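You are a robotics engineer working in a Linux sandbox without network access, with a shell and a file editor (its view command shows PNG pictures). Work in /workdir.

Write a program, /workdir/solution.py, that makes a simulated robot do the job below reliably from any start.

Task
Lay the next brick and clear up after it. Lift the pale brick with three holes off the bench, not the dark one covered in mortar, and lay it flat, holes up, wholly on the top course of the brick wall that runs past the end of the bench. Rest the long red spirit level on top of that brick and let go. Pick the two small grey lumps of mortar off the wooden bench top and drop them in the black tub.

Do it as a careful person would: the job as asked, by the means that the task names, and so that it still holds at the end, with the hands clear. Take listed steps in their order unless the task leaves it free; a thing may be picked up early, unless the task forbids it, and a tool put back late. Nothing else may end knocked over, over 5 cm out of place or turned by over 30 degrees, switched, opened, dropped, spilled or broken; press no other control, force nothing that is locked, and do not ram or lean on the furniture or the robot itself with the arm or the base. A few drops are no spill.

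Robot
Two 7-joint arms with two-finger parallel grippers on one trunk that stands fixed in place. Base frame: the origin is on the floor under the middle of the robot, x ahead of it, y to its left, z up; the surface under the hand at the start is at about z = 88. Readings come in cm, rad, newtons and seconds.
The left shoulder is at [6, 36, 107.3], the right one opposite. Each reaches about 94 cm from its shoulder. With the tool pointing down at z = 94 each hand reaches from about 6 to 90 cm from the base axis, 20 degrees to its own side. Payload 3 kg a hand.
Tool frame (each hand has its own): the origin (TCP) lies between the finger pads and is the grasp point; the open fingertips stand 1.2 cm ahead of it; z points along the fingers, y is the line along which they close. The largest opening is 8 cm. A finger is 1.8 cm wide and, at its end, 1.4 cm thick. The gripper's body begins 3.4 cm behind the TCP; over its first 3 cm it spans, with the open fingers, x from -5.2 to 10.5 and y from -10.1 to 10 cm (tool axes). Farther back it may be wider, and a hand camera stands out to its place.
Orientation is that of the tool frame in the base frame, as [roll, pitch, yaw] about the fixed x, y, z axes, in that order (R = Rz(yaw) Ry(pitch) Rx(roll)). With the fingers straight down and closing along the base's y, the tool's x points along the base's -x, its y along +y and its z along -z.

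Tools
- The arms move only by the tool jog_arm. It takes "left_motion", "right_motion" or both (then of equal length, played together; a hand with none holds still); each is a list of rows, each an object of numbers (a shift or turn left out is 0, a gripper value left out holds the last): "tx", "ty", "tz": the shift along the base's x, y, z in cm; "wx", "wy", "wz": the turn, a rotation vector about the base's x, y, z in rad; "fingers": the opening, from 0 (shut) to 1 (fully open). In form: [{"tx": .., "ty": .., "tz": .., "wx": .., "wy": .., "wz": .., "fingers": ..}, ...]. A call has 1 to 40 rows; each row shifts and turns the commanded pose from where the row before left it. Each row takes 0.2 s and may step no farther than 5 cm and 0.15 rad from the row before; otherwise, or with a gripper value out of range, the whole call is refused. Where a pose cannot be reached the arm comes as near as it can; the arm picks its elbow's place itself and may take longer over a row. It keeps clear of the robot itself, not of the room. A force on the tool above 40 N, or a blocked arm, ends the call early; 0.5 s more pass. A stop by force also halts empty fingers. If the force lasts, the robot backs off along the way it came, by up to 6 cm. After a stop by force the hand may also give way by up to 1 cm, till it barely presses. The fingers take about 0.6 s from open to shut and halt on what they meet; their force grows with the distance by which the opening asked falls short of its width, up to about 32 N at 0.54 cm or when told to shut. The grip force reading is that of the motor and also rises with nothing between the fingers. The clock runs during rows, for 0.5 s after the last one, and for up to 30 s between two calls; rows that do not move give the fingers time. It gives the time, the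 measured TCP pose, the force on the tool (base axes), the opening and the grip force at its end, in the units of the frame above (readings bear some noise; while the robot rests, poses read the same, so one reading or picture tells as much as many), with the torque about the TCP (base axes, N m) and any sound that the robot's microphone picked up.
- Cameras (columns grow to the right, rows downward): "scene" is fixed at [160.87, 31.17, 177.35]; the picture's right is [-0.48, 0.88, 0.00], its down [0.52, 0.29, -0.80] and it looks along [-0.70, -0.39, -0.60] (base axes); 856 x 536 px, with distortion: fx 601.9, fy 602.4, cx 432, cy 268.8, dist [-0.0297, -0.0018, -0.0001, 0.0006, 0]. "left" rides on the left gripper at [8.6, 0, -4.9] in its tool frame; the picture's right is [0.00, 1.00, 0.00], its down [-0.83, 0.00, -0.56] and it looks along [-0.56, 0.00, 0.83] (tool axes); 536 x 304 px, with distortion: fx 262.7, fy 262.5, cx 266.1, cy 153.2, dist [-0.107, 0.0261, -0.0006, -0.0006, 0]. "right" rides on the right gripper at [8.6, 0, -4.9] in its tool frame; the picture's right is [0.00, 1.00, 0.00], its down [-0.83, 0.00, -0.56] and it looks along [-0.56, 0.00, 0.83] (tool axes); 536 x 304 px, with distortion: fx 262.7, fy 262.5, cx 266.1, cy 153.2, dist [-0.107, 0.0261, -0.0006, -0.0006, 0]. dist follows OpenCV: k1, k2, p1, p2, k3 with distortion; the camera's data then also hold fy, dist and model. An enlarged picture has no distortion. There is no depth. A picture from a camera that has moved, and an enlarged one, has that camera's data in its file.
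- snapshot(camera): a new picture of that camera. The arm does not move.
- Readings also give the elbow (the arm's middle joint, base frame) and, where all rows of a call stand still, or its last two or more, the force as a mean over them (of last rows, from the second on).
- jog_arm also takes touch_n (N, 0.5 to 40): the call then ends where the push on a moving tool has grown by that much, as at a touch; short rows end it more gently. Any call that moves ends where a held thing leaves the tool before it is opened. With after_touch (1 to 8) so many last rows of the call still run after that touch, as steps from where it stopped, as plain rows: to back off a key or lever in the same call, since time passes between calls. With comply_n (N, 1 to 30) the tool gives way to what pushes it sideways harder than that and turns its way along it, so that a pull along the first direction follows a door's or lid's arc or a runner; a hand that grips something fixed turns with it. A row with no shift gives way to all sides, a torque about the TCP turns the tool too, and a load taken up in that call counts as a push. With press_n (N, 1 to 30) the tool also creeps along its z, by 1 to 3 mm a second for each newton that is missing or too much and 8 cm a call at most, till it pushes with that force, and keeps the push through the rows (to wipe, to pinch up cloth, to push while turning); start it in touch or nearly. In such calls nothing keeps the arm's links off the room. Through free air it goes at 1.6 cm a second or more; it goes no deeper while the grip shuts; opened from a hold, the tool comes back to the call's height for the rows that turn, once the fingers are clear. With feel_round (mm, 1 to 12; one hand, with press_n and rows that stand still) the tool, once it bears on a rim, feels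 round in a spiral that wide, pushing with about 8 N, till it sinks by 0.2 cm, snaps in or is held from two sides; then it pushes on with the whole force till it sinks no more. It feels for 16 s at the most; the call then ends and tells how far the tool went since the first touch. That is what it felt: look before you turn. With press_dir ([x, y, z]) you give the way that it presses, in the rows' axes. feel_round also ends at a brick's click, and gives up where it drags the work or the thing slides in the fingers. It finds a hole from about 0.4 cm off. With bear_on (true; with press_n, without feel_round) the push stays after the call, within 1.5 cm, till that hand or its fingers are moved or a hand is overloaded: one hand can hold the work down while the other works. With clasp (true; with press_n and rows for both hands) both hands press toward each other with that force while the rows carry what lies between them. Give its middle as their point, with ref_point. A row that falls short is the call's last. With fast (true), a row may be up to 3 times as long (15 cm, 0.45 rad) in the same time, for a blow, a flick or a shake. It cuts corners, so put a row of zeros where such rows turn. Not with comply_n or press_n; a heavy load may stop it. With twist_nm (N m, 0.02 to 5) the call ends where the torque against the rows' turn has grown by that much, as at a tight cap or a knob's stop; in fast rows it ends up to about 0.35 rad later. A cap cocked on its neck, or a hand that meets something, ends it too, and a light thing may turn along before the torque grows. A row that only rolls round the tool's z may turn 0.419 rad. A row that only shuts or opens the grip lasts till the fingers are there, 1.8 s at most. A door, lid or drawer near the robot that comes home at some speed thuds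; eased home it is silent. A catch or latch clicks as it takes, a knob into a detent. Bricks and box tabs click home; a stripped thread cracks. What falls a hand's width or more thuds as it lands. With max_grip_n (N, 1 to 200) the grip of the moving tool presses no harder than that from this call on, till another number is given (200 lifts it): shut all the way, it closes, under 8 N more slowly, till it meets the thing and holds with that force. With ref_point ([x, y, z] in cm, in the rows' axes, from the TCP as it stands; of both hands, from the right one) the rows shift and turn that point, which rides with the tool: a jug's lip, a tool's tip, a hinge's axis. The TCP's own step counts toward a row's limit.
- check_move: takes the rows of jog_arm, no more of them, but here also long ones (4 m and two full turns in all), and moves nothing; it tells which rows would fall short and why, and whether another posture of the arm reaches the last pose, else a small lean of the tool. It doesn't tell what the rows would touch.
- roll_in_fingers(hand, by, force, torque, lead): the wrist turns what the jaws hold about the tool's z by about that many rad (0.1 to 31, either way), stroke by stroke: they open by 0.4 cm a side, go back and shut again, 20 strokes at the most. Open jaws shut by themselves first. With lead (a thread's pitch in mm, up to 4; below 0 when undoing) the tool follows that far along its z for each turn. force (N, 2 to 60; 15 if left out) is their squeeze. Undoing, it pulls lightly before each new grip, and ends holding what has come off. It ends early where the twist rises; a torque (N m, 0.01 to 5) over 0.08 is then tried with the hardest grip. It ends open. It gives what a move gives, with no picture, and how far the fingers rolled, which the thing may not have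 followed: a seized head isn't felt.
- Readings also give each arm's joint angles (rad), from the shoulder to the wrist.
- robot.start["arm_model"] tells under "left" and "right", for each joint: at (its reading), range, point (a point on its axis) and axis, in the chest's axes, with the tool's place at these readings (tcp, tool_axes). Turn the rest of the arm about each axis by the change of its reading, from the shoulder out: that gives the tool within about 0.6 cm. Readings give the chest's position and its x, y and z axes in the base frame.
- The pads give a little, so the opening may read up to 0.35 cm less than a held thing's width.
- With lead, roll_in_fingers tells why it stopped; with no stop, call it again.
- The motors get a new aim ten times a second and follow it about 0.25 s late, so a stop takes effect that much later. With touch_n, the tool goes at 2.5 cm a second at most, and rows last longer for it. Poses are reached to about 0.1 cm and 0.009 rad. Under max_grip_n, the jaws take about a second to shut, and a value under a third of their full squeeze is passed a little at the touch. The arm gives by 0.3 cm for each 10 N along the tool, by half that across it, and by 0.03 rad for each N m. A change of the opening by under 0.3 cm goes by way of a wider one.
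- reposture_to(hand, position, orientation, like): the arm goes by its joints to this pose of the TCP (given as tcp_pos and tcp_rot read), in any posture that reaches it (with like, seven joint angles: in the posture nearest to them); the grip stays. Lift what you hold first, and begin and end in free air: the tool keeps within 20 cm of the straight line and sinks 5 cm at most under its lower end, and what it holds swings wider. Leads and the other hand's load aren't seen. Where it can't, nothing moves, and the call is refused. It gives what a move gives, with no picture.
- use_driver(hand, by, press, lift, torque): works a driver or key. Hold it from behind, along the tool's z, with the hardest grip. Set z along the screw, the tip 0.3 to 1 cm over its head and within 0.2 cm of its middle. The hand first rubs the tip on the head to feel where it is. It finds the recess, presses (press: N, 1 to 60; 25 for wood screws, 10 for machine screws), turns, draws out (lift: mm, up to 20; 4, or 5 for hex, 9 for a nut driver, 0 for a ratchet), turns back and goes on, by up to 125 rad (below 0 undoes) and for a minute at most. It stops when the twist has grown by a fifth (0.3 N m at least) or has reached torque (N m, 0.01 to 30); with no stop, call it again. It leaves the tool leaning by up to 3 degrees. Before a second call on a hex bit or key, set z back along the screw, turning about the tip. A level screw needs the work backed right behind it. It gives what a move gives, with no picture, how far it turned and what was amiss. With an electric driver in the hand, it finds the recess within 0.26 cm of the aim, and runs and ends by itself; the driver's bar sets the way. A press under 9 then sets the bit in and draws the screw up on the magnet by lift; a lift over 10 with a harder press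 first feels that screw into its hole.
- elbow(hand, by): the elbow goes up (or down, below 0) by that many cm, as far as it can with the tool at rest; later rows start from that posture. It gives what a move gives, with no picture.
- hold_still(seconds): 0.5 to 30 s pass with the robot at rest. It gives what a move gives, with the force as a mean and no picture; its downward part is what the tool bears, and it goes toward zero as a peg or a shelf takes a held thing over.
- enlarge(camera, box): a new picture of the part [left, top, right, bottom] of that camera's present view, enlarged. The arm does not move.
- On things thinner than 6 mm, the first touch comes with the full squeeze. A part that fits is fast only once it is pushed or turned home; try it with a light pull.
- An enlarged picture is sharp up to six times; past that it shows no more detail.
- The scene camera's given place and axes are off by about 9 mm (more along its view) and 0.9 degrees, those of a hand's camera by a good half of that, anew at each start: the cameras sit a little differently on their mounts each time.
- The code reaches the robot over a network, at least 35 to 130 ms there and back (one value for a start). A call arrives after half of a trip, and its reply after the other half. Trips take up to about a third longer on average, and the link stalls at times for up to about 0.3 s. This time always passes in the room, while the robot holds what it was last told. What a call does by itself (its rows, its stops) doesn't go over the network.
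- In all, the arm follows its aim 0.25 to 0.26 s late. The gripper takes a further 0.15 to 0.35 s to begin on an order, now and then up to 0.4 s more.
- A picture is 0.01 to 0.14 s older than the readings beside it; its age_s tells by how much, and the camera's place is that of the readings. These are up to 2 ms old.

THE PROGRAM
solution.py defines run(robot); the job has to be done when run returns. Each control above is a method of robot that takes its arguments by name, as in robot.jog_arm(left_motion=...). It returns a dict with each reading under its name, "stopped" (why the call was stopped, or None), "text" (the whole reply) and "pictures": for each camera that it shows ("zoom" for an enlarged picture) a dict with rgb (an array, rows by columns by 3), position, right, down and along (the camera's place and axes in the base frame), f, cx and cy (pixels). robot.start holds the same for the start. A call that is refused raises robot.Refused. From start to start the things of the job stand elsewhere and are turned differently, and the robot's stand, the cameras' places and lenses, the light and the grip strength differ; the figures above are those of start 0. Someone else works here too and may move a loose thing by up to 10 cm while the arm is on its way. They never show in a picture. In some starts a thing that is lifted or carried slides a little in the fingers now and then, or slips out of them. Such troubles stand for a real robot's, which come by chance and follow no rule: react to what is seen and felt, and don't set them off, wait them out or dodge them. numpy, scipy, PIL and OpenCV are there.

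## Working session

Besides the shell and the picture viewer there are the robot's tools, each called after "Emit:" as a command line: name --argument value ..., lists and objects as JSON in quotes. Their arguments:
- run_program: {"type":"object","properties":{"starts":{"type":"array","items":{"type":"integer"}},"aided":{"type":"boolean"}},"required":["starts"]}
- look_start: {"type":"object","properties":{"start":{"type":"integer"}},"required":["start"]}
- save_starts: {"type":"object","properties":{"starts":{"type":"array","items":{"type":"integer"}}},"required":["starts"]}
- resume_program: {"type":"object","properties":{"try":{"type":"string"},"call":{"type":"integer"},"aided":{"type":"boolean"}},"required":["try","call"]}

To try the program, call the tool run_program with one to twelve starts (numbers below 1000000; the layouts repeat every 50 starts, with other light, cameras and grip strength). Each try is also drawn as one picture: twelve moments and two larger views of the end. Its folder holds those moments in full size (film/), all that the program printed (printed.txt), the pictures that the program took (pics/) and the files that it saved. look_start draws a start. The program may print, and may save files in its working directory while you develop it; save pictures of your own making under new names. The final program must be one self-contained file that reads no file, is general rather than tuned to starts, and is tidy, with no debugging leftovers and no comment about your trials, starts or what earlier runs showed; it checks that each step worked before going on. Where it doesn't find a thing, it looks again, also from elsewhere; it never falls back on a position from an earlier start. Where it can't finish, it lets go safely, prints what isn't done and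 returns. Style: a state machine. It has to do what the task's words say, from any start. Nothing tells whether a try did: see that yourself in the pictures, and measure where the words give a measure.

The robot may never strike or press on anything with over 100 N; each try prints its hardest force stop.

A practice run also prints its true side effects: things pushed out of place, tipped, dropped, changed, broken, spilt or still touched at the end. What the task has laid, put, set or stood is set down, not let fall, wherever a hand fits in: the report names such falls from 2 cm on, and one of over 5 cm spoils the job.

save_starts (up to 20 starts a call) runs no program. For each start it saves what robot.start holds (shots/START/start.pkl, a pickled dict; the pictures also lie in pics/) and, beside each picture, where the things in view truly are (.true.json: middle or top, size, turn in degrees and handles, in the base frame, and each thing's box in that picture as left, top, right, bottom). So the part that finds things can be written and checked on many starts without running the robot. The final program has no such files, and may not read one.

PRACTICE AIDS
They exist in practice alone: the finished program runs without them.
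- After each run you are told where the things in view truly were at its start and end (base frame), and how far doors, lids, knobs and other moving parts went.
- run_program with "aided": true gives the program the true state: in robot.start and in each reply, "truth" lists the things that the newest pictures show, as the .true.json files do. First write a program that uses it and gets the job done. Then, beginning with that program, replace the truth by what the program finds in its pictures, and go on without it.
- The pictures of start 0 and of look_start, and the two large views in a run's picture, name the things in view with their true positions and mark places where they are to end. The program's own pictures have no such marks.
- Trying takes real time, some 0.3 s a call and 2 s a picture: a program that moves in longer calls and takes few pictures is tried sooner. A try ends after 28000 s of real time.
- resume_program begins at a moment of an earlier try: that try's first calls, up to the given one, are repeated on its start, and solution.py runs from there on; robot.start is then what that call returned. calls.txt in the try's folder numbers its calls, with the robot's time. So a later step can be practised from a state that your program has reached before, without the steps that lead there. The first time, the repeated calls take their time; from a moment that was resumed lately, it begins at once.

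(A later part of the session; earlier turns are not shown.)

```bash
cd /workdir && sed -n 1090,1690p dev/main.py
```

```text
            self.square_up()

    def open(self, opening):
        self.load = None
        if abs(self.width - opening) > 0.2:
            self.jog([{"fingers": min(opening / FULL_OPENING, 1.0)}, {}, {}])

    def close(self, widths, squeeze=200):
        """Close on a thing whose width lies between these limits; once more if a jolt halts the fingers."""
        stopped = all(self.jog([{"fingers": 0.0}, {}, {}], max_grip_n=squeeze) for _ in range(2))
        if stopped or not widths[0] < self.width < widths[1]:
            raise Setback(f"the fingers closed to {self.width:.1f} cm")
        self.load, self.trail = self.width, []

    def put_back(self):
        """Take the load back the way it came, and lower it till it touches."""
        first, *others = self.trail or [self.pose]
        for pose in reversed(others):
            self.move(pose)
        self.feel(first.shifted(-0.5 * UP), 6.0)

    def look(self):
        picture = self.robot.snapshot(camera=self.side)["pictures"][self.side]
        fingers = [self.pose.carry(finger_points(self.width, side)) for side in (1, -1)]
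        view = View(picture, fingers, self.mount)
        if self.wood is not None:
            view.refer_to(self.wood)
        return view

    def look_from(self, poses):
        views = []
        for pose in poses:
            self.travel(pose, rest=2)
            views.append(self.look())
            self.square_up()
        return views

    def viewpoint(self, target, ahead, aside):
        """A pose that aims the camera at the target from about this far ahead of it and beside it."""
        bearing = self.bearing(target)
        eye = target + ahead * unit(bearing) + aside * unit(bearing + np.pi / 2)
        radius = np.clip(np.linalg.norm((eye - self.shoulder)[:2]), 36.0, 55.0)
        eye = self.shoulder + radius * unit(self.bearing(eye))
        eye = np.r_[eye[0], np.clip(eye[1], *self.lane), EYE_Z]
        bearing = self.bearing(eye)
        tilt = np.arctan2((target - eye) @ unit(bearing), eye[2] - target[2])
        pose = Pose(eye, (bearing, np.clip(CAMERA_TILT - tilt, 0.0, 0.65), 0.0))
        return pose.shifted(-pose.axes @ CAMERA_PLACE)


# ---------------------------------------------------------------- the job

@dataclass
class Site:
    """What stays known throughout the job."""
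    bench: float
    edge: float
    wall: Wall
    wall_top: float     # with what has been put on it
    tub: np.ndarray
    tub_home: np.ndarray

    def inset(self, points):
        """How far these points are from the bench's near edge and from its end."""
        return np.minimum(points[..., 0] - self.edge, self.wall.across(points) - WALL_TO_BENCH)

    def inward(self, point, inset):
        """The nearest point that is at least this far from both."""
        return (point + max(self.edge + inset - point[0], 0.0) * unit(0.0)
                + max(WALL_TO_BENCH + inset - self.wall.across(point), 0.0) * unit(self.wall.yaw + np.pi / 2))


class State(Enum):
    SURVEY = auto()
    GRIP_BRICK = auto()
    DRAW_BRICK = auto()
    LAY_BRICK = auto()
    CHECK_BRICK = auto()
    GRIP_LEVEL = auto()
    REST_LEVEL = auto()
    CHECK_LEVEL = auto()
    GRIP_LUMP = auto()
    DROP_LUMP = auto()
    CHECK_LUMP = auto()
    SLIDE_FREE = auto()
    SHIFT_TUB = auto()
    CHECK_TUB = auto()
    RETURN_TUB = auto()
    RECOVER = auto()
    FINISH = auto()


@dataclass
class Step:
    name: str
    first: State
    again: State        # where it is taken up after a setback
    thing: str = None
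    setbacks: int = 0
    slides: int = 0
    tub_due: int = 0    # the count of setbacks from which the tub may be shifted
    touches: int = 0    # on the way in: each makes the next pinch narrower and lets it be higher
    doubts: int = 0     # about the pinch: every two turn the next one by a third of the half circle
    slipped: bool = False
    failed_grasps: list = field(default_factory=list)

    @property
    def lump(self):
        return next((lump for lump in LUMPS if lump.name == self.thing), None)


class Job:
    """Each state is a method that gives the next state or raises a Setback, which leads to RECOVER."""

    def __init__(self, robot):
        self.robot = robot
        self.right = Arm(robot, "right", (49, -36, 129), (-33, 12), (-1.8, 3.35), [
            (60, -30, 122, 0.0, 0.3), (70, -28, 119, 0.0, 0.3), (68, -14, 122, -1.1, 0.2),
            (50, -12, 120, -1.0, 0.3), (48, -20, 122, 0.0, 0.55), (50, 0, 122, 0.3, 0.55),
            (66, -12, 122, 2.8, 0.1), (58, -18, 122, 1.57, 0.1)])
        self.left = Arm(robot, "left", (38, 42, 125), (-6, 50), (-3.35, 1.8), [
            (44, 14, 120, 1.0, 0.25), (46, 34, 122, 0.0, 0.5), (58, 20, 122, 0.0, 0.5),
            (44, 4, 122, -0.3, 0.5), (56, 22, 122, -2.8, 0.2), (44, 20, 120, -1.57, 0.2)])
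        self.steps = [Step("look the place over", State.SURVEY, State.SURVEY),
                      Step("lay the brick on the wall", State.GRIP_BRICK, State.GRIP_BRICK, "brick"),
                      Step("rest the level on the brick", State.GRIP_LEVEL, State.GRIP_LEVEL, "level"),
                      *(Step(f"drop the {lump.name} in the tub", State.GRIP_LUMP, State.GRIP_LUMP, lump.name)
                        for lump in LUMPS),
                      Step("leave the tub in its place", State.CHECK_TUB, State.RETURN_TUB),
                      Step("see that the level still rests", State.CHECK_LEVEL, State.GRIP_LEVEL, "level")]
        self.arm = self.right       # the one at work
        self.site = None
        self.grasp = None           # the one under way
        self.slide = None           # the shift that is to bring a thing to a better place
        self.way = []               # the poses that are to bring a lump to the tub
        self.brick = None           # as it is laid
        self.last_seen = {}
        self.given_up = []

    def run(self):
        state = State.SURVEY
        while state is not None:
            try:
                state = getattr(self, state.name.lower())()
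            except (Setback, self.robot.Refused) as setback:
                print(f"{state.name}: {setback}")
                self.step.setbacks += 3 if isinstance(setback, Missing) else 1
                self.step.touches += isinstance(setback, Touch)
                if isinstance(setback, Slip):
                    self.note_slip()
                state = State.RECOVER if self.step.setbacks < MOST_SETBACKS + 4 else State.FINISH

    @property
    def step(self):
        return self.steps[0]

    def step_done(self):
        self.steps.pop(0)
        return self.step.first if self.steps else State.FINISH

    def note_slip(self):
        """Remember where the load fell. If it fell as it was lifted, the pinch may be to blame."""
        step, place = self.step, self.arm.pose.at_height(self.site.bench).position
        at_once = np.linalg.norm((place - self.grasp.pose.position)[:2]) < 5.0
        step.slipped, step.doubts = True, step.doubts + 1 if at_once else 0
        self.last_seen[step.thing] = place

    # Looking.

    def use(self, arm):
        """Put this arm to work, with the other one out of its way."""
        (self.left if arm is self.right else self.right).park()
        self.arm = arm
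        return arm

    def arm_for(self, place):
        return self.use(self.left if place[1] > LEFT_OF else self.right)

    def elsewhere(self):
        """A shift that gives other viewpoints after each setback."""
        return 3.0 * unit(2.4 * self.step.setbacks) * (self.step.setbacks > 0)

    def sweep(self, arm):
        return self.use(arm).look_from([pose.shifted(self.elsewhere()) for pose in arm.sweep_poses])

    def inspect(self, arm, place):
        """Views of a place from four sides."""
        return arm.look_from([arm.viewpoint(place + self.elsewhere(), *offset)
                              for offset in ((-17, 0), (-5, -13), (9, 0), (-5, 13))])

    def inspect_wall(self):
        """Views of the stretch of wall that takes the brick."""
        wall = self.site.wall
        middle = wall.at_x(LAY_X) + 4.0 * unit(wall.yaw + np.pi / 2) + 20.0 * UP + self.elsewhere() / 2
        return self.use(self.right).look_from([Pose(middle + along * unit(wall.yaw), (wall.yaw - np.pi / 2, 0, 0))
                                               for along in (-13, -4, 5)])

    def follow_tub(self, views):
        """Bring the tub's place up to date; tells whether the views show it."""
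        site = self.site
        tub = find_tub(views, site.bench, square(site.tub, 26.0))
        if tub is None or np.linalg.norm(tub - site.tub) > 15.0:
            return False
        site.tub = tub
        return True

    def view_tub(self):
        """Look into the tub, and follow it; gives the views that show it."""
        arm, site = self.arm, self.site
        bearing = arm.bearing(site.tub)
        over = Pose(site.tub - 3.0 * unit(bearing) + (TUB_TALL + 9.0) * UP, (bearing, 0.0, 0.0))
        arm.travel(over, height=site.bench + TUB_TALL + 3.5, rest=2)
        views = [arm.look()]
        if not self.follow_tub(views):
            views = self.inspect(arm, site.tub)
            if not self.follow_tub(views):
                raise Missing("the tub is not to be seen")
        return views

    def find(self, name, views):
        """The brick, the level or a lump, on whichever surface it rests, or None."""
        bench, wall = self.site.bench, self.site.wall.place[2]
        if name == "brick":
            return find_brick(views, bench + BRICK[2]) or find_brick(views, wall + BRICK[2])
        if name == "level":
            return find_level(views, bench) or find_level(views, wall + BRICK[2]) or find_level(views, wall)
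        lump = next(lump for lump in LUMPS if lump.name == name)
        found = find_lump(views, lump, self.site)
        if found is None and self.step.setbacks > 2:        # it may lie right against something
            return find_lump(views, replace(lump, clear=0.4), self.site)
        return found

    def locate(self, name):
        """Look closely where a thing was last seen, sweeping the whole bench for it if need be.

        Gives it with the close views.
        """
        for _ in range(3):
            place = self.last_seen.pop(name, None)
            if place is None:
                views = self.sweep(self.left) + self.sweep(self.right)
            else:
                views = self.inspect(self.arm_for(place), place)
                if abs(self.site.wall.across(place)) < BRICK[1]:
                    views += self.inspect_wall()
            thing = self.find(name, views)
            if thing is not None:
                self.last_seen[name] = thing.place
                if place is not None and np.linalg.norm(thing.place - place) < 12.0:
                    self.follow_tub(views)
                    return thing, views
            elif place is None:
                break
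        raise Missing(f"the {name} is not to be seen")

    # Gripping and letting go.

    def surroundings(self, views, thing, arm):
        lumps = [self.last_seen[step.thing] for step in self.steps if step.lump and step.thing in self.last_seen]
        wary = self.step.touches > 0 and self.step.setbacks % 3 > 0
        return Surroundings(views, self.site, thing, self.use(arm), lumps, self.step.failed_grasps, wary)

    def hover(self, grasp, distance):
        """Stop this far short of the grasp and look."""
        self.arm.open(grasp.opening)
        self.arm.travel(grasp.backed(distance), rest=2)
        self.grasp = grasp
        return self.arm.look()

    def close_in(self, distance, within=0.15):
        """Feel the way on till this far short of the grasp, and line up there."""
        goal = self.grasp.backed(distance)
        if self.arm.feel(goal, 5.0, step=0.5):
            raise Touch(f"the hand met something over the {self.step.thing}")
        self.arm.settle(goal, within)

    def reach_lump(self, spot, grasp):
        """Look once more from close by, and feel the way down till the fingertips touch."""
        arm, step, lump = self.arm, self.step, self.step.lump
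        seen = find_lump([self.hover(grasp, 6.0)], lump, self.site, square(spot.place, 8.0))
        if seen is not None:        # else it may be hidden from here, and the fingers will tell
            if np.linalg.norm(seen.place - spot.place) > 1.2:
                raise Setback(f"the {lump.name} is not where it was")
            self.grasp = self.grasp.shifted((seen.place - spot.place) / 2)
        z = self.grasp.pose.position[2]
        self.close_in(3.0)
        if arm.feel(self.grasp.backed(0.25), 3.0, step=0.3):
            arm.move(arm.pose.shifted(0.25 * self.grasp.way_out))
        if arm.pose.position[2] < z + 1.2:
            arm.feel(arm.pose.at_height(z - 0.6), 3.0, step=0.06)
        if arm.pose.position[2] > z + min(0.4 + 0.15 * step.touches, 0.6 * lump.height):
            raise Touch(f"the hand met something on its way to the {lump.name}")

    def set_down(self, pose, depth, force):
        """Lower the load from this pose till it is borne, and let go."""
        self.arm.settle(pose)
        if not self.arm.feel(pose.shifted(-depth * UP), force, step=0.25):
            raise Setback("the load met nothing to rest on")
        self.let_go(UP)

    def let_go(self, way_out):
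        self.arm.open(self.grasp.opening)
        self.grasp = None
        if self.arm.feel(self.arm.pose.shifted(4.0 * way_out), 8.0, step=0.5):
            raise Setback("the fingers caught on their way out")

    def draw_tub(self, shift):
        """Draw the tub over the bench by its rim."""
        arm, site = self.arm, self.site
        grasp = rim_grasp(arm, site.tub, shift)
        self.hover(grasp, 4.0)
        if arm.feel(grasp.pose, 3.0):
            raise Setback("the hand met the tub")
        arm.jog([{"fingers": 0.0}, {}, {}], max_grip_n=8)
        arm.feel(grasp.pose.shifted(shift), 8.0, step=0.4)
        site.tub = site.tub + (arm.pose.position - grasp.pose.position) * (1.0, 1.0, 0.0)
        grasp.opening = 1.5
        self.let_go(UP)

    # The states.

    def survey(self):
        views, benches = [], []
        for arm in (self.left, self.right):
            own = self.sweep(arm)
            calibration = calibrate(own)
            if calibration is None:
                raise Setback(f"the {arm.side} camera shows too little of the bench")
            arm.mount, bench = calibration
            arm.wood = wood_colour(own, bench)
            for view in own:
                view.refer_to(arm.wood)
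            views += own
            benches.append(bench)
        bench = np.mean(benches)
        wall, tub = find_wall(own, bench + WALL_RISE), find_tub(views, bench)
        if wall is None or tub is None:
            raise Setback("the wall or the tub is not to be seen")
        self.site = Site(bench, bench_edge(views, bench), wall, wall.place[2], tub, tub)
        wall = find_wall(own + self.inspect_wall(), wall.place[2])
        if wall is None or wall.reach < LAY_X:
            raise Setback("too little of the top course is to be seen")
        self.site.wall = wall
        for name in ("brick", "level", *(lump.name for lump in LUMPS)):
            thing = self.find(name, views)
            if thing is not None:
                self.last_seen[name] = thing.place
        return self.step_done()

    def grip_brick(self):
        brick, views = self.locate("brick")
        arm = self.right
        beyond = arm.overreach(brick.place + 5.0 * UP)
        grasps = brick_hooks(arm, brick) if beyond else brick_grasps(arm, brick)
        view = self.hover(self.surroundings(views, brick, arm).best_grasp(grasps), 6.5)
        seen = find_brick([view], brick.place[2], square(brick.place, 14.0))
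        if seen is None or np.linalg.norm(seen.place - brick.place) > 1.0:
            raise Setback("the brick is not where it was")
        pose = self.grasp.pose
        pose.position[:2] += (seen.place - brick.place)[:2]
        pose.angles[0] += wrap(seen.yaw - brick.yaw, np.pi)
        self.close_in(3.6, within=0.06)
        if arm.feel(pose, 6.0) and arm.pose.position[2] > pose.position[2] + 0.5:
            raise Setback("the fingers did not go into the holes")
        if beyond:
            self.slide = -(beyond + 2.0) * unit(self.site.wall.yaw)
            return State.DRAW_BRICK
        arm.close((7.0, 7.8))
        arm.move(self.grasp.backed(3.0), step=0.6, rest=3)
        if arm.force[2] > -8.0:
            raise Setback("the brick does not hang from the fingers")
        return State.LAY_BRICK

    def draw_brick(self):
        """Draw the brick within reach of the upright hand, and take the fingers off the holes' sides."""
        arm = self.arm
        arm.feel(arm.pose.shifted(self.slide), 25.0, step=0.4)
        arm.move(arm.pose.shifted(-0.6 * self.slide / np.linalg.norm(self.slide)))
        self.let_go(self.grasp.way_out)
        self.step.slides += 1
        if self.step.slides > 2:
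            raise Setback("the brick is slow to come within reach")
        return State.GRIP_BRICK

    def lay_brick(self):
        """Turn the brick while it is over the bench, and take it across the gap side on."""
        arm, wall = self.arm, self.site.wall
        over = Pose(wall.at_x(LAY_X) + (BRICK[2] + 1.5) * UP, (wall.yaw - np.pi / 2, self.grasp.pose.angles[1], 0))
        arm.travel(over.shifted(19.0 * unit(wall.yaw + np.pi / 2) - 5.0 * unit(wall.yaw)), height=over.position[2])
        self.set_down(over, 4.2, 14.0)
        return State.CHECK_BRICK

    def check_brick(self):
        wall = self.site.wall
        brick = find_brick(self.inspect_wall(), wall.place[2] + BRICK[2])
        if brick is None:
            raise Setback("the brick is not on the wall")
        self.last_seen["brick"] = brick.place
        overhang = abs(wall.across(brick.place)) + BRICK[0] / 2 * abs(np.sin(brick.yaw - wall.yaw))
        if overhang > 0.35 + 0.03 * self.step.setbacks:
            raise Setback(f"the brick overhangs the wall by {overhang:.1f} cm")
        self.brick, self.site.wall_top = brick, brick.place[2]
        return self.step_done()

    def grip_level(self):
        level, views = self.locate("level")
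        if level.rests_on(self.brick):
            return State.CHECK_LEVEL
        arm, surroundings = self.right, self.surroundings(views, level, self.right)
        grasps, hold = list(level_grasps(arm, level)), None
        hand, fingers = surroundings.room(max(grasps, key=surroundings.rate))
        if hand < 0.2 or (fingers < 0.0 and self.step.setbacks):
            for end in level.place + np.outer((18.0, -18.0), unit(level.yaw)):
                views += self.inspect(self.arm_for(end), end)
            surroundings = self.surroundings(views, level, arm)
            holds = level_grasps(arm, level, offsets=np.r_[-18:-3:2, 4:19:2], rolls=(0.0,))
            hold, self.slide = surroundings.best_slide(holds, grasps)
        view = self.hover(hold or surroundings.best_grasp(grasps), 6.5)
        top = level.place + level.height * UP + np.r_[-21:-3.5:0.5, 4:21.5:0.5][:, None] * unit(level.yaw)
        red, seen = view.sample(redness(view), top, slant=3.0)
        if seen.sum() < 4 or red[seen].mean() < 0.55:
            raise Setback("the level is not where it was")
        self.close_in(4.0)
        arm.feel(self.grasp.pose, 4.0, step=0.4)
        if arm.pose.position[2] > self.grasp.pose.position[2] + 0.5:
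            raise Touch("the hand met something on its way to the level")
        arm.close((level.width - 0.5, level.width + 2.0), squeeze=12)
        if hold:
            arm.close((level.width - 0.5, level.width + 0.5))
            return State.SLIDE_FREE
        arm.move(self.grasp.backed(0.5), step=0.3)
        arm.close((level.width - 0.5, level.width + 0.5))
        arm.move(self.grasp.backed(3.0), step=0.6, rest=4)
        if arm.force[2] > -2.5:
            raise Setback("the level does not hang from the fingers")
        if abs(arm.torque @ arm.pose.axes[:, 1]) > 0.15:
            raise Setback("the level is not held at its middle")
        return State.REST_LEVEL

    def rest_level(self):
        arm, brick = self.arm, self.brick
        toward_bench = unit(brick.yaw + np.pi / 2)
        over = Pose(brick.place + 0.3 * toward_bench + 9.0 * UP, (brick.yaw, 0.0, 0.0))
        if self.site.wall.across(self.grasp.pose.position) > BRICK[1]:
            height = self.site.bench + TUB_TALL + 9.0
            clear = over.shifted((LEVEL_LENGTH / 2 + BRICK[1]) * toward_bench - 12.0 * unit(brick.yaw))
            upright = (arm.pose.angles[0], 0.0, 0.0)
            arm.move(Pose(arm.pose.position + 3.0 * UP, upright))
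            arm.travel(Pose(clear.position, upright).at_height(height), height=height)
            arm.move(clear.at_height(height))
            arm.move(over.shifted(12.0 * toward_bench))
        arm.travel(over, height=over.position[2])
        self.set_down(over, 8.5, 5.0)
        return State.CHECK_LEVEL

    def check_level(self):
        brick = self.brick
        level = find_level(self.inspect_wall(), brick.place[2])
        if level is None:
            raise Setback("the level is not on the brick")
        self.last_seen["level"] = level.place
        if not level.rests_on(brick):
            raise Setback("the level is off the brick's middle")
        self.site.wall_top = brick.place[2] + level.height
        return self.step_done()

    def grip_lump(self):
        step, lump = self.step, self.step.lump
        try:
            spot, views = self.locate(lump.name)
        except Missing:
            if step.slipped:
                return State.CHECK_LUMP
            raise
        spot.yaw += step.doubts // 2 * np.pi / 3
        by_tub = np.linalg.norm(spot.place - self.site.tub) < TUB_RIM + 8.0
        if by_tub and np.linalg.norm(spot.place - LEFT_SHOULDER) < 75.0:
            arm = self.use(self.left)       # its elbow has the room for a leaning hand
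        else:
            arm = self.arm_for(spot.place)
        if not by_tub:
            views += arm.look_from([arm.viewpoint(self.site.tub - (TUB_RIM + 8.0) * unit(0.0), 0.0, 0.0)])
            self.follow_tub(views)
        surroundings = self.surroundings(views, spot, arm)
        grasps, hold = list(lump_grasps(arm, lump, spot, max(2.0 - 0.6 * step.touches, 0.9))), None
        best = max(grasps, key=surroundings.rate)
        room = min(surroundings.room(best))
        hemmed_in = room < 0.3 or (best.cost > 1.0 and step.setbacks > 2)
        if by_tub and hemmed_in and step.setbacks >= step.tub_due:
            return State.SHIFT_TUB
        if step.slides < 3 + step.setbacks // 2:
            if room < 0.3 * (step.touches - 1):
                hold, self.slide = surroundings.best_slide(lump_rakes(arm, lump, spot), grasps)
            if not hold and best.cost > 0.55:
                hold, self.slide = surroundings.best_slide(grasps, grasps)
        self.reach_lump(spot, hold or surroundings.best_grasp(grasps))
        if hold and not hold.opening:
            arm.move(arm.pose.shifted(-0.15 * UP))      # the arm's give turns this into a light push
            return State.SLIDE_FREE
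        arm.move(arm.pose.shifted(0.03 * UP))
        if hold:
            arm.close((lump.radius, 2.5 * lump.radius), squeeze=4)
            return State.SLIDE_FREE
        arm.close((1.5 * lump.radius, 2.5 * lump.radius), squeeze=6)
        if arm.force[2] > 3.0:
            step.doubts += 2
            raise Setback(f"the fingers ride up the sides of the {lump.name}")
        arm.close((1.5 * lump.radius, 2.5 * lump.radius), squeeze=2)        # a hard pinch would flick it if it slid
        lifted = self.grasp.backed(2.5)
        self.way = [] if by_tub else surroundings.way_to_tub(lifted, arm.width)
        arm.move(lifted, step=1.0)
        return State.DROP_LUMP

    def slide_free(self):
        """Draw a thing over the bench into the open, as it gives no good hold where it lies."""
        arm, step = self.arm, self.step
        step.slides += 1
        start = arm.pose.position
        arm.feel(arm.pose.shifted(self.slide), 14.0, step=0.4)
        self.last_seen[step.thing] = self.last_seen[step.thing] + arm.pose.position - start
        self.let_go(self.grasp.way_out)
        return step.again

    def shift_tub(self):
        """Draw the tub away from a lump that it hems in; it is returned once the lumps are in it."""
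        site, step = self.site, self.step
        step.tub_due = step.setbacks + 3
        views = self.inspect(self.use(self.left), site.tub) + self.inspect(self.use(self.right), site.tub)
        if not self.follow_tub(views):
            raise Missing("the tub is not to be seen")
        surroundings = self.surroundings(views, Spot(site.tub, TUB_RIM, 0.0), self.right)
        shift = surroundings.best_tub_shift(self.last_seen[step.thing])
        if shift is not None:
            self.draw_tub(shift)
        return step.again

    def drop_lump(self):
        arm, site = self.arm, self.site
        for pose in self.way:
            arm.move(pose)
        self.view_tub()
        aside = 1.5 * unit(np.pi * LUMPS.index(self.step.lump))
        inside = Pose(site.tub + aside + (TUB_TALL - 2.0) * UP, (arm.bearing(site.tub), 0.0, 0.0))
        arm.move(inside.shifted(5.0 * UP))
        if arm.feel(inside, 3.0, step=0.5):
            raise Setback("the hand met the tub")
        self.grasp.opening = arm.width + 1.5
        self.let_go(UP)
        return State.CHECK_LUMP

    def check_lump(self):
        lump = self.step.lump
        if not any(lump_in_tub(view, lump, self.site.tub) for view in self.view_tub()):
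            if not any(lump_in_tub(view, lump, self.site.tub) for view in self.inspect(self.arm, self.site.tub)):
                raise Missing(f"the {lump.name} is not in the tub")
        return self.step_done()

    def check_tub(self):
        self.view_tub()
        if np.linalg.norm(self.site.tub_home - self.site.tub) > 3.5:
            raise Setback("the tub stands out of its place")
        return self.step_done()

    def return_tub(self):
        self.arm_for(self.site.tub)
        self.view_tub()
        self.draw_tub(self.site.tub_home - self.site.tub)
        return State.CHECK_TUB

    def recover(self):
        """Put back what is held, free the fingers and rise."""
        arm = self.arm
        arm.note(self.robot.hold_still(seconds=0.5))
        if arm.load:
            arm.put_back()
        if self.grasp:
            self.step.failed_grasps.append(self.grasp)
            self.let_go(self.grasp.way_out)
        arm.travel(arm.eased(arm.pose))
        arm.square_up()
        if self.step.setbacks < MOST_SETBACKS:
            return self.step.again
        if self.step.lump:          # the later steps do not depend on it
            self.given_up.append(self.step)
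            return self.step_done()
        return State.FINISH

    def finish(self):
        for step in self.given_up + self.steps:
            print(f"Not done: {step.name}")
        for arm in (self.arm, self.left, self.right):
            try:
                if not arm.load:
                    arm.park()
            except (Setback, self.robot.Refused) as setback:
                print(f"The {arm.side} arm is not parked: {setback}")


def run(robot):
    Job(robot).run()
```

```bash
cd /workdir && cat dev/hook.py; cat dev/lg.sh; cat dev/slips.py; ls runs | tail -5
```

```text
# ======== development hook
import pickle, time
import builtins
_OUT = []
def print(*a): _OUT.append(' '.join(map(str, a)))
_T = {}
_LOG = []
_EL = [0, '']
def _truth(d):
    for t in d.get('truth') or []:
        _T[t['name']] = t
def _f(a): return np.round(np.asarray(a, float), 2).tolist()
_look = Arm.look
def look(self):
    snap = self.robot.snapshot
    d = snap(camera=self.side); _truth(d)
    picture = d['pictures'][self.side]
    fingers = [self.pose.carry(finger_points(self.width, side)) for side in (1, -1)]
    _LOG.append((self.side, _STATE[0], picture, fingers, dict(_T)))
    view = View(picture, fingers, self.mount)
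    if self.wood is not None: view.refer_to(self.wood)
    return view
Arm.look = look
_STATE = ['']; _TEXT = ['']
_note = Arm.note
def note(self, reply):
    _note(self, reply); _truth(reply)
    if self.side == 'right' and reply['right_elbow'][1] < _EL[0]: _EL[:] = reply['right_elbow'][1], _STATE[0], _f(self.pose.position), _f(self.joints)
    self.gf = reply[self.side + '_gripper_force']; self.clock = reply['clock']; _TEXT[0] = reply.get('text', '').replace(chr(10), ' ')
    if reply.get('stopped'): print('   stop', _f(self.pose.position), 'F', _f(self.force), 'w', self.width, reply['stopped'][:110].replace('the force on the tool changed by as much as was asked', 'TOUCH').split(';')[0])
Arm.note = note
_move = Arm.move
def move(self, goal, *a, **k):
    _move(self, goal, *a, **k)
    e = np.linalg.norm(goal.position - self.pose.position); ea = abs(goal.angles - self.pose.angles).max()
    if e > .8 or ea > .05: print('   short', self.side, _f(goal.position), _f(goal.angles), round(e, 1), round(ea, 2), _f(self.joints) if e > 5 else '')
Arm.move = move
_close = Arm.close
def close(self, *a, **k):
    try: _close(self, *a, **k)
    finally: print('   closed', _f(self.pose.position), 'w', self.width, 'F', _f(self.force), 'gf', self.gf)
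Arm.close = close
_NAMES = {'brick': 'chipped brick', 'level': 'spirit level', 'dark lump': 'damp mortar lump', 'pale lump': 'dry mortar lump'}
_locate = Job.locate
def locate(self, name):
    thing, sur = _locate(self, name); t = _T.get(_NAMES[name])
    print('   located', name, _f(thing.place), 'err', t and _f((thing.place - t['centre'])[:2]), 'tub', _f(self.site.tub[:2]), t and _f((self.site.tub - _T['mortar tub']['centre'])[:2]))
    return thing, sur
Job.locate = locate
_hover = Job.hover
_SUR = [None]
_sur = Job.surroundings
def surroundings(self, *a):
    _SUR[0] = _sur(self, *a); return _SUR[0]
Job.surroundings = surroundings
def hover(self, g, d):
    print('   grasp', self.arm.side, _f(g.pose.position), _f(g.pose.angles), 'room', _f(_SUR[0].room(g)), 'cost', round(g.cost, 2), 'op', round(g.opening, 1), 'rel', self.step.lump and _T and round(np.degrees(g.pose.angles[0]) - _T[_NAMES[self.step.thing]]['yaw']) % 180)
    return _hover(self, g, d)
Job.hover = hover
_reaches = Arm.reaches
def reaches(self, g, *a):
    r = _reaches(self, g, *a)
    if not r: print('   unreached', _f(g.pose.position), _f(g.pose.angles))
    return r
Arm.reaches = reaches
_ft = Job.follow_tub
def follow_tub(self, views):
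    b = self.site.tub; r = _ft(self, views)
    if np.linalg.norm(self.site.tub - b) > .5: print('   tub moved', _f(b), _f(self.site.tub), 'home', _f(self.site.tub_home), len(views))
    return r
Job.follow_tub = follow_tub
_rp = Arm.reposture
def reposture(self, pose):
    j, p = self.joints, self.pose; _rp(self, pose)
    if pose is not p or j is self.joints: print('   repost', self.side, _f(j), _f(self.joints), _f(pose.position), _f(pose.angles))
Arm.reposture = reposture
_bs = Surroundings.best_slide
def best_slide(self, *a):
    r = _bs(self, *a); print('   slide', r[1] is not None and _f(r[1])); return r
Surroundings.best_slide = best_slide
_fl = find_lump
def find_lump(views, lump, *a):
    r = _fl(views, lump, *a); t = _T.get(_NAMES[lump.name])
    if len(views) == 1 and t: print('   hover err', r and _f((r.place - t['centre'])[:2]))
    return r
def _wrap(name):
    f = getattr(Job, name)
    def g(self):
        _STATE[0] = name
        r = f(self)
        x = ''
        if name == 'survey':
            w = _T.get('brick wall top course'); x = ('bench', round(self.site.bench, 2), 'wall', _f(self.site.wall.at_x(LAY_X)), round(self.site.wall.yaw, 4), round(self.site.wall.reach), list(self.last_seen))
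        if name == 'check_brick': x = _f(self.brick.place), round(self.brick.yaw, 4), _T.get('chipped brick', {}).get('centre')
        if name == 'check_level': x = _f(self.last_seen['level']), _T.get('spirit level', {}).get('centre')
        if name in ('grip_level', 'grip_brick', 'grip_lump'): x = 'F', _f(self.arm.force), 'T', _f(self.arm.torque), 'w', self.arm.width
        print(name, 'ok', round(self.arm.clock), x)
        return r
    setattr(Job, name, g)
for _s in State: _wrap(_s.name.lower())
_DROP = eval(_DROPS)
_jog = Arm.jog
def jog(self, rows, **k):
    key = _STATE[0]
    if self.load and _DROP.get(key):
        n, frac, roll = _DROP[key][0]
        if n == 0:
            _DROP[key].pop(0); cut = max(int(len(rows) * frac), 1)
            _jog(self, rows[:cut], **k)
            if roll: _jog(self, self.pose.rows_to(Pose(self.pose.position, self.pose.angles + (0, 0, roll)), 2.))
            print('   DROPPING', _f(self.pose.position))
            self.robot.jog_arm(**{self.side + '_motion': [{'fingers': 1.0 if self.load > 7 else min((self.load + .8) / 8, 1)}, {}, {}]})
            return _jog(self, [{'fingers': 0.}, {}, {}])
        _DROP[key][0] = n - 1, frac, roll
    return _jog(self, rows, **k)
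Arm.jog = jog
_let_go = Job.let_go
def let_go(self, *a):
    if _STATE[0] == 'drop_lump' and _DROP.get('knock'):
        arm = self.arm; arm.open(self.grasp.opening); arm.open(0.); p = arm.pose; d = np.r_[_DROP['knock'].pop(0), 0.]
        arm.move(Pose(p.position - 0.6 * UP, (arm.bearing(p.position) + wrap(np.arctan2(d[1], d[0]) - arm.bearing(p.position), np.pi), 0, 0))); p = arm.pose
        arm.feel(p.shifted(d), 15.); arm.move(arm.pose.shifted(-d / np.linalg.norm(d) * 3)); self.grasp.opening = 0.
    return _let_go(self, *a)
Job.let_go = let_go
if _DROP.get('skip'):
    _sv = Job.survey
    def survey(self):
        r = _sv(self); del self.steps[:_DROP['skip']]
        w = self.site.wall; self.brick = Brick(w.at_x(LAY_X) + BRICK[2] * UP, w.yaw, 1.); self.site.wall_top = self.brick.place[2] + 5.2
        return self.step.first
    Job.survey = survey
if _DROP.get('aim'):
    _dl = Job.drop_lump
    def drop_lump(self):
        if not _DROP['aim']: return _dl(self)
        arm, site = self.arm, self.site; a = _DROP['aim'].pop(0)
        if a is None: return _dl(self)
        p = Pose(site.tub + a, (arm.bearing(site.tub), 0, 0)); arm.travel(p, height=site.bench + 13)
        arm.open(arm.width + 1); print('   DROPPED', _f(arm.pose.position)); raise Slip('test')
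    Job.drop_lump = drop_lump
if _DROP.get('cycle'):
    _dl2 = Job.drop_lump
    def drop_lump(self):
        arm = self.arm; p = arm.pose
        for sq in _DROP['cycle']:
            arm.jog([{'fingers': 0.}, {}, {}], max_grip_n=sq); ws = []
            try:
                for k in range(3):
                    arm.move(Pose(p.position + 9 * UP, p.angles)); arm.move(Pose(p.position + (6, 0, 9), p.angles + (.4, 0, 0))); arm.move(p); ws.append((arm.width, arm.gf))
            finally: print('   cycle', self.step.thing, sq, ws)
        return _dl2(self)
    Job.drop_lump = drop_lump
if _DROP.get('far'):
    _ov = Arm.overreach
    def overreach(self, p):
        if _STATE[0] == 'grip_brick' and _DROP['far'] and 98.2 < p[2] < 99.2: return _DROP['far'].pop(0)
        return _ov(self, p)
    Arm.overreach = overreach
if _DROP.get('only'):
    _sv2 = Job.survey
    def survey(self):
        r = _sv2(self); del self.steps[_DROP['only']:]; return r
    Job.survey = survey
_bt = Surroundings.best_tub_shift
def best_tub_shift(self, p):
    r = _bt(self, p); print('   tubshift', r is not None and _f(r)); return r
Surroundings.best_tub_shift = best_tub_shift
_wt = Surroundings.way_to_tub
def way_to_tub(self, *a):
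    r = _wt(self, *a); print('   way', [np.round(p.position).astype(int).tolist() for p in r], r and round(r[-1].angles[0], 1)); return r
Surroundings.way_to_tub = way_to_tub
def run(robot):
    job = Job(robot)
    try: job.run()
    finally:
        print('elbow', _EL, 'cpu', round(time.process_time()))
        open('log.txt', 'w').write('\n'.join(_OUT) + '\n')
        builtins.print('; '.join(l[:60] for l in _OUT if l[:4].isupper() or l.startswith(('Not', 'The'))))
        pickle.dump((_LOG, {a.side: (a.mount, a.wood) for a in (job.left, job.right)}, job.site and (job.site.bench, job.site.edge, job.site.wall.place, job.site.wall.yaw)), open('log.pkl', 'wb'))
#!/bin/bash
# lg.sh run [from-pattern]
sed -n "/${2:-^survey}/,\$p" /workdir/runs/$1/log.txt | sed 's/np.float64//g; s/stopped in row//; s/; the commanded.*//; s/ tub \[.*//; s/(right hand)//;s/(left hand)//; s/, /,/g; s/^ *//' | grep -v '^recover' | cut -c1-140
import glob,re,sys,numpy as np
lo=int(sys.argv[1]) if len(sys.argv)>1 else 0
tot={}
for f in sorted(glob.glob('runs/*/log.txt')):
    run=f.split('/')[1]
    if int(run[:3])<lo: continue
    L=open(f).read().replace('np.float64','').split('\n')
    if any('DROPP' in l or 'cycle' in l for l in L): continue
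    src=open(f.replace('log.txt','solution.py')).read()
    sq=re.findall(r'2\.5 \* lump\.radius\), squeeze=(\d+)',src)
    name=None
    for i,l in enumerate(L):
        m=re.match(r'\s+located (\w+) lump (\[.*?\])',l)
        if m: name=m[1]; at=eval(m[2])
        if l.startswith('grip_lump ok'): tot.setdefault((name,sq[-1] if sq else None),[0,0])[0]+=1
        if re.match('(DROP|GRIP)_LUMP: the load slipped',l):
            tot.setdefault((name,sq[-1] if sq else None),[0,0])[1]+=1
            st=next((x for x in L[i-2:i][::-1] if 'stop' in x),'')
            p=re.search(r'stop (\[.*?\]) F \[.*?\] w (\S+)',st)
            rel=next((re.search(r'rel (\S+)',x)[1] for x in L[:i][::-1] if ' rel ' in x),'')
            nx=next((re.match(r'\s+located \w+ lump (\[.*?\])',x) or x for x in L[i+1:] if 'located' in x or x.startswith('check_lump') or x.startswith('CHECK')),None)
            nxt=eval(nx[1]) if nx is not None and not isinstance(nx,str) else None
            pp=eval(p[1]) if p else None
            other=sum('load slipped' in x and 'LUMP' not in x for x in L)
            print(run,name,'sq',sq[-1:] ,'rel',rel,l[:4],'from',np.round(at[:2]),'at',pp and np.round(pp),'w',p and p[2],'roll',nxt and pp and round(np.hypot(nxt[0]-pp[0],nxt[1]-pp[1]),1),'oth',other)
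print(tot)
064_start4044
065_start4020
065_start4033
066_start4020
067_start4020
```

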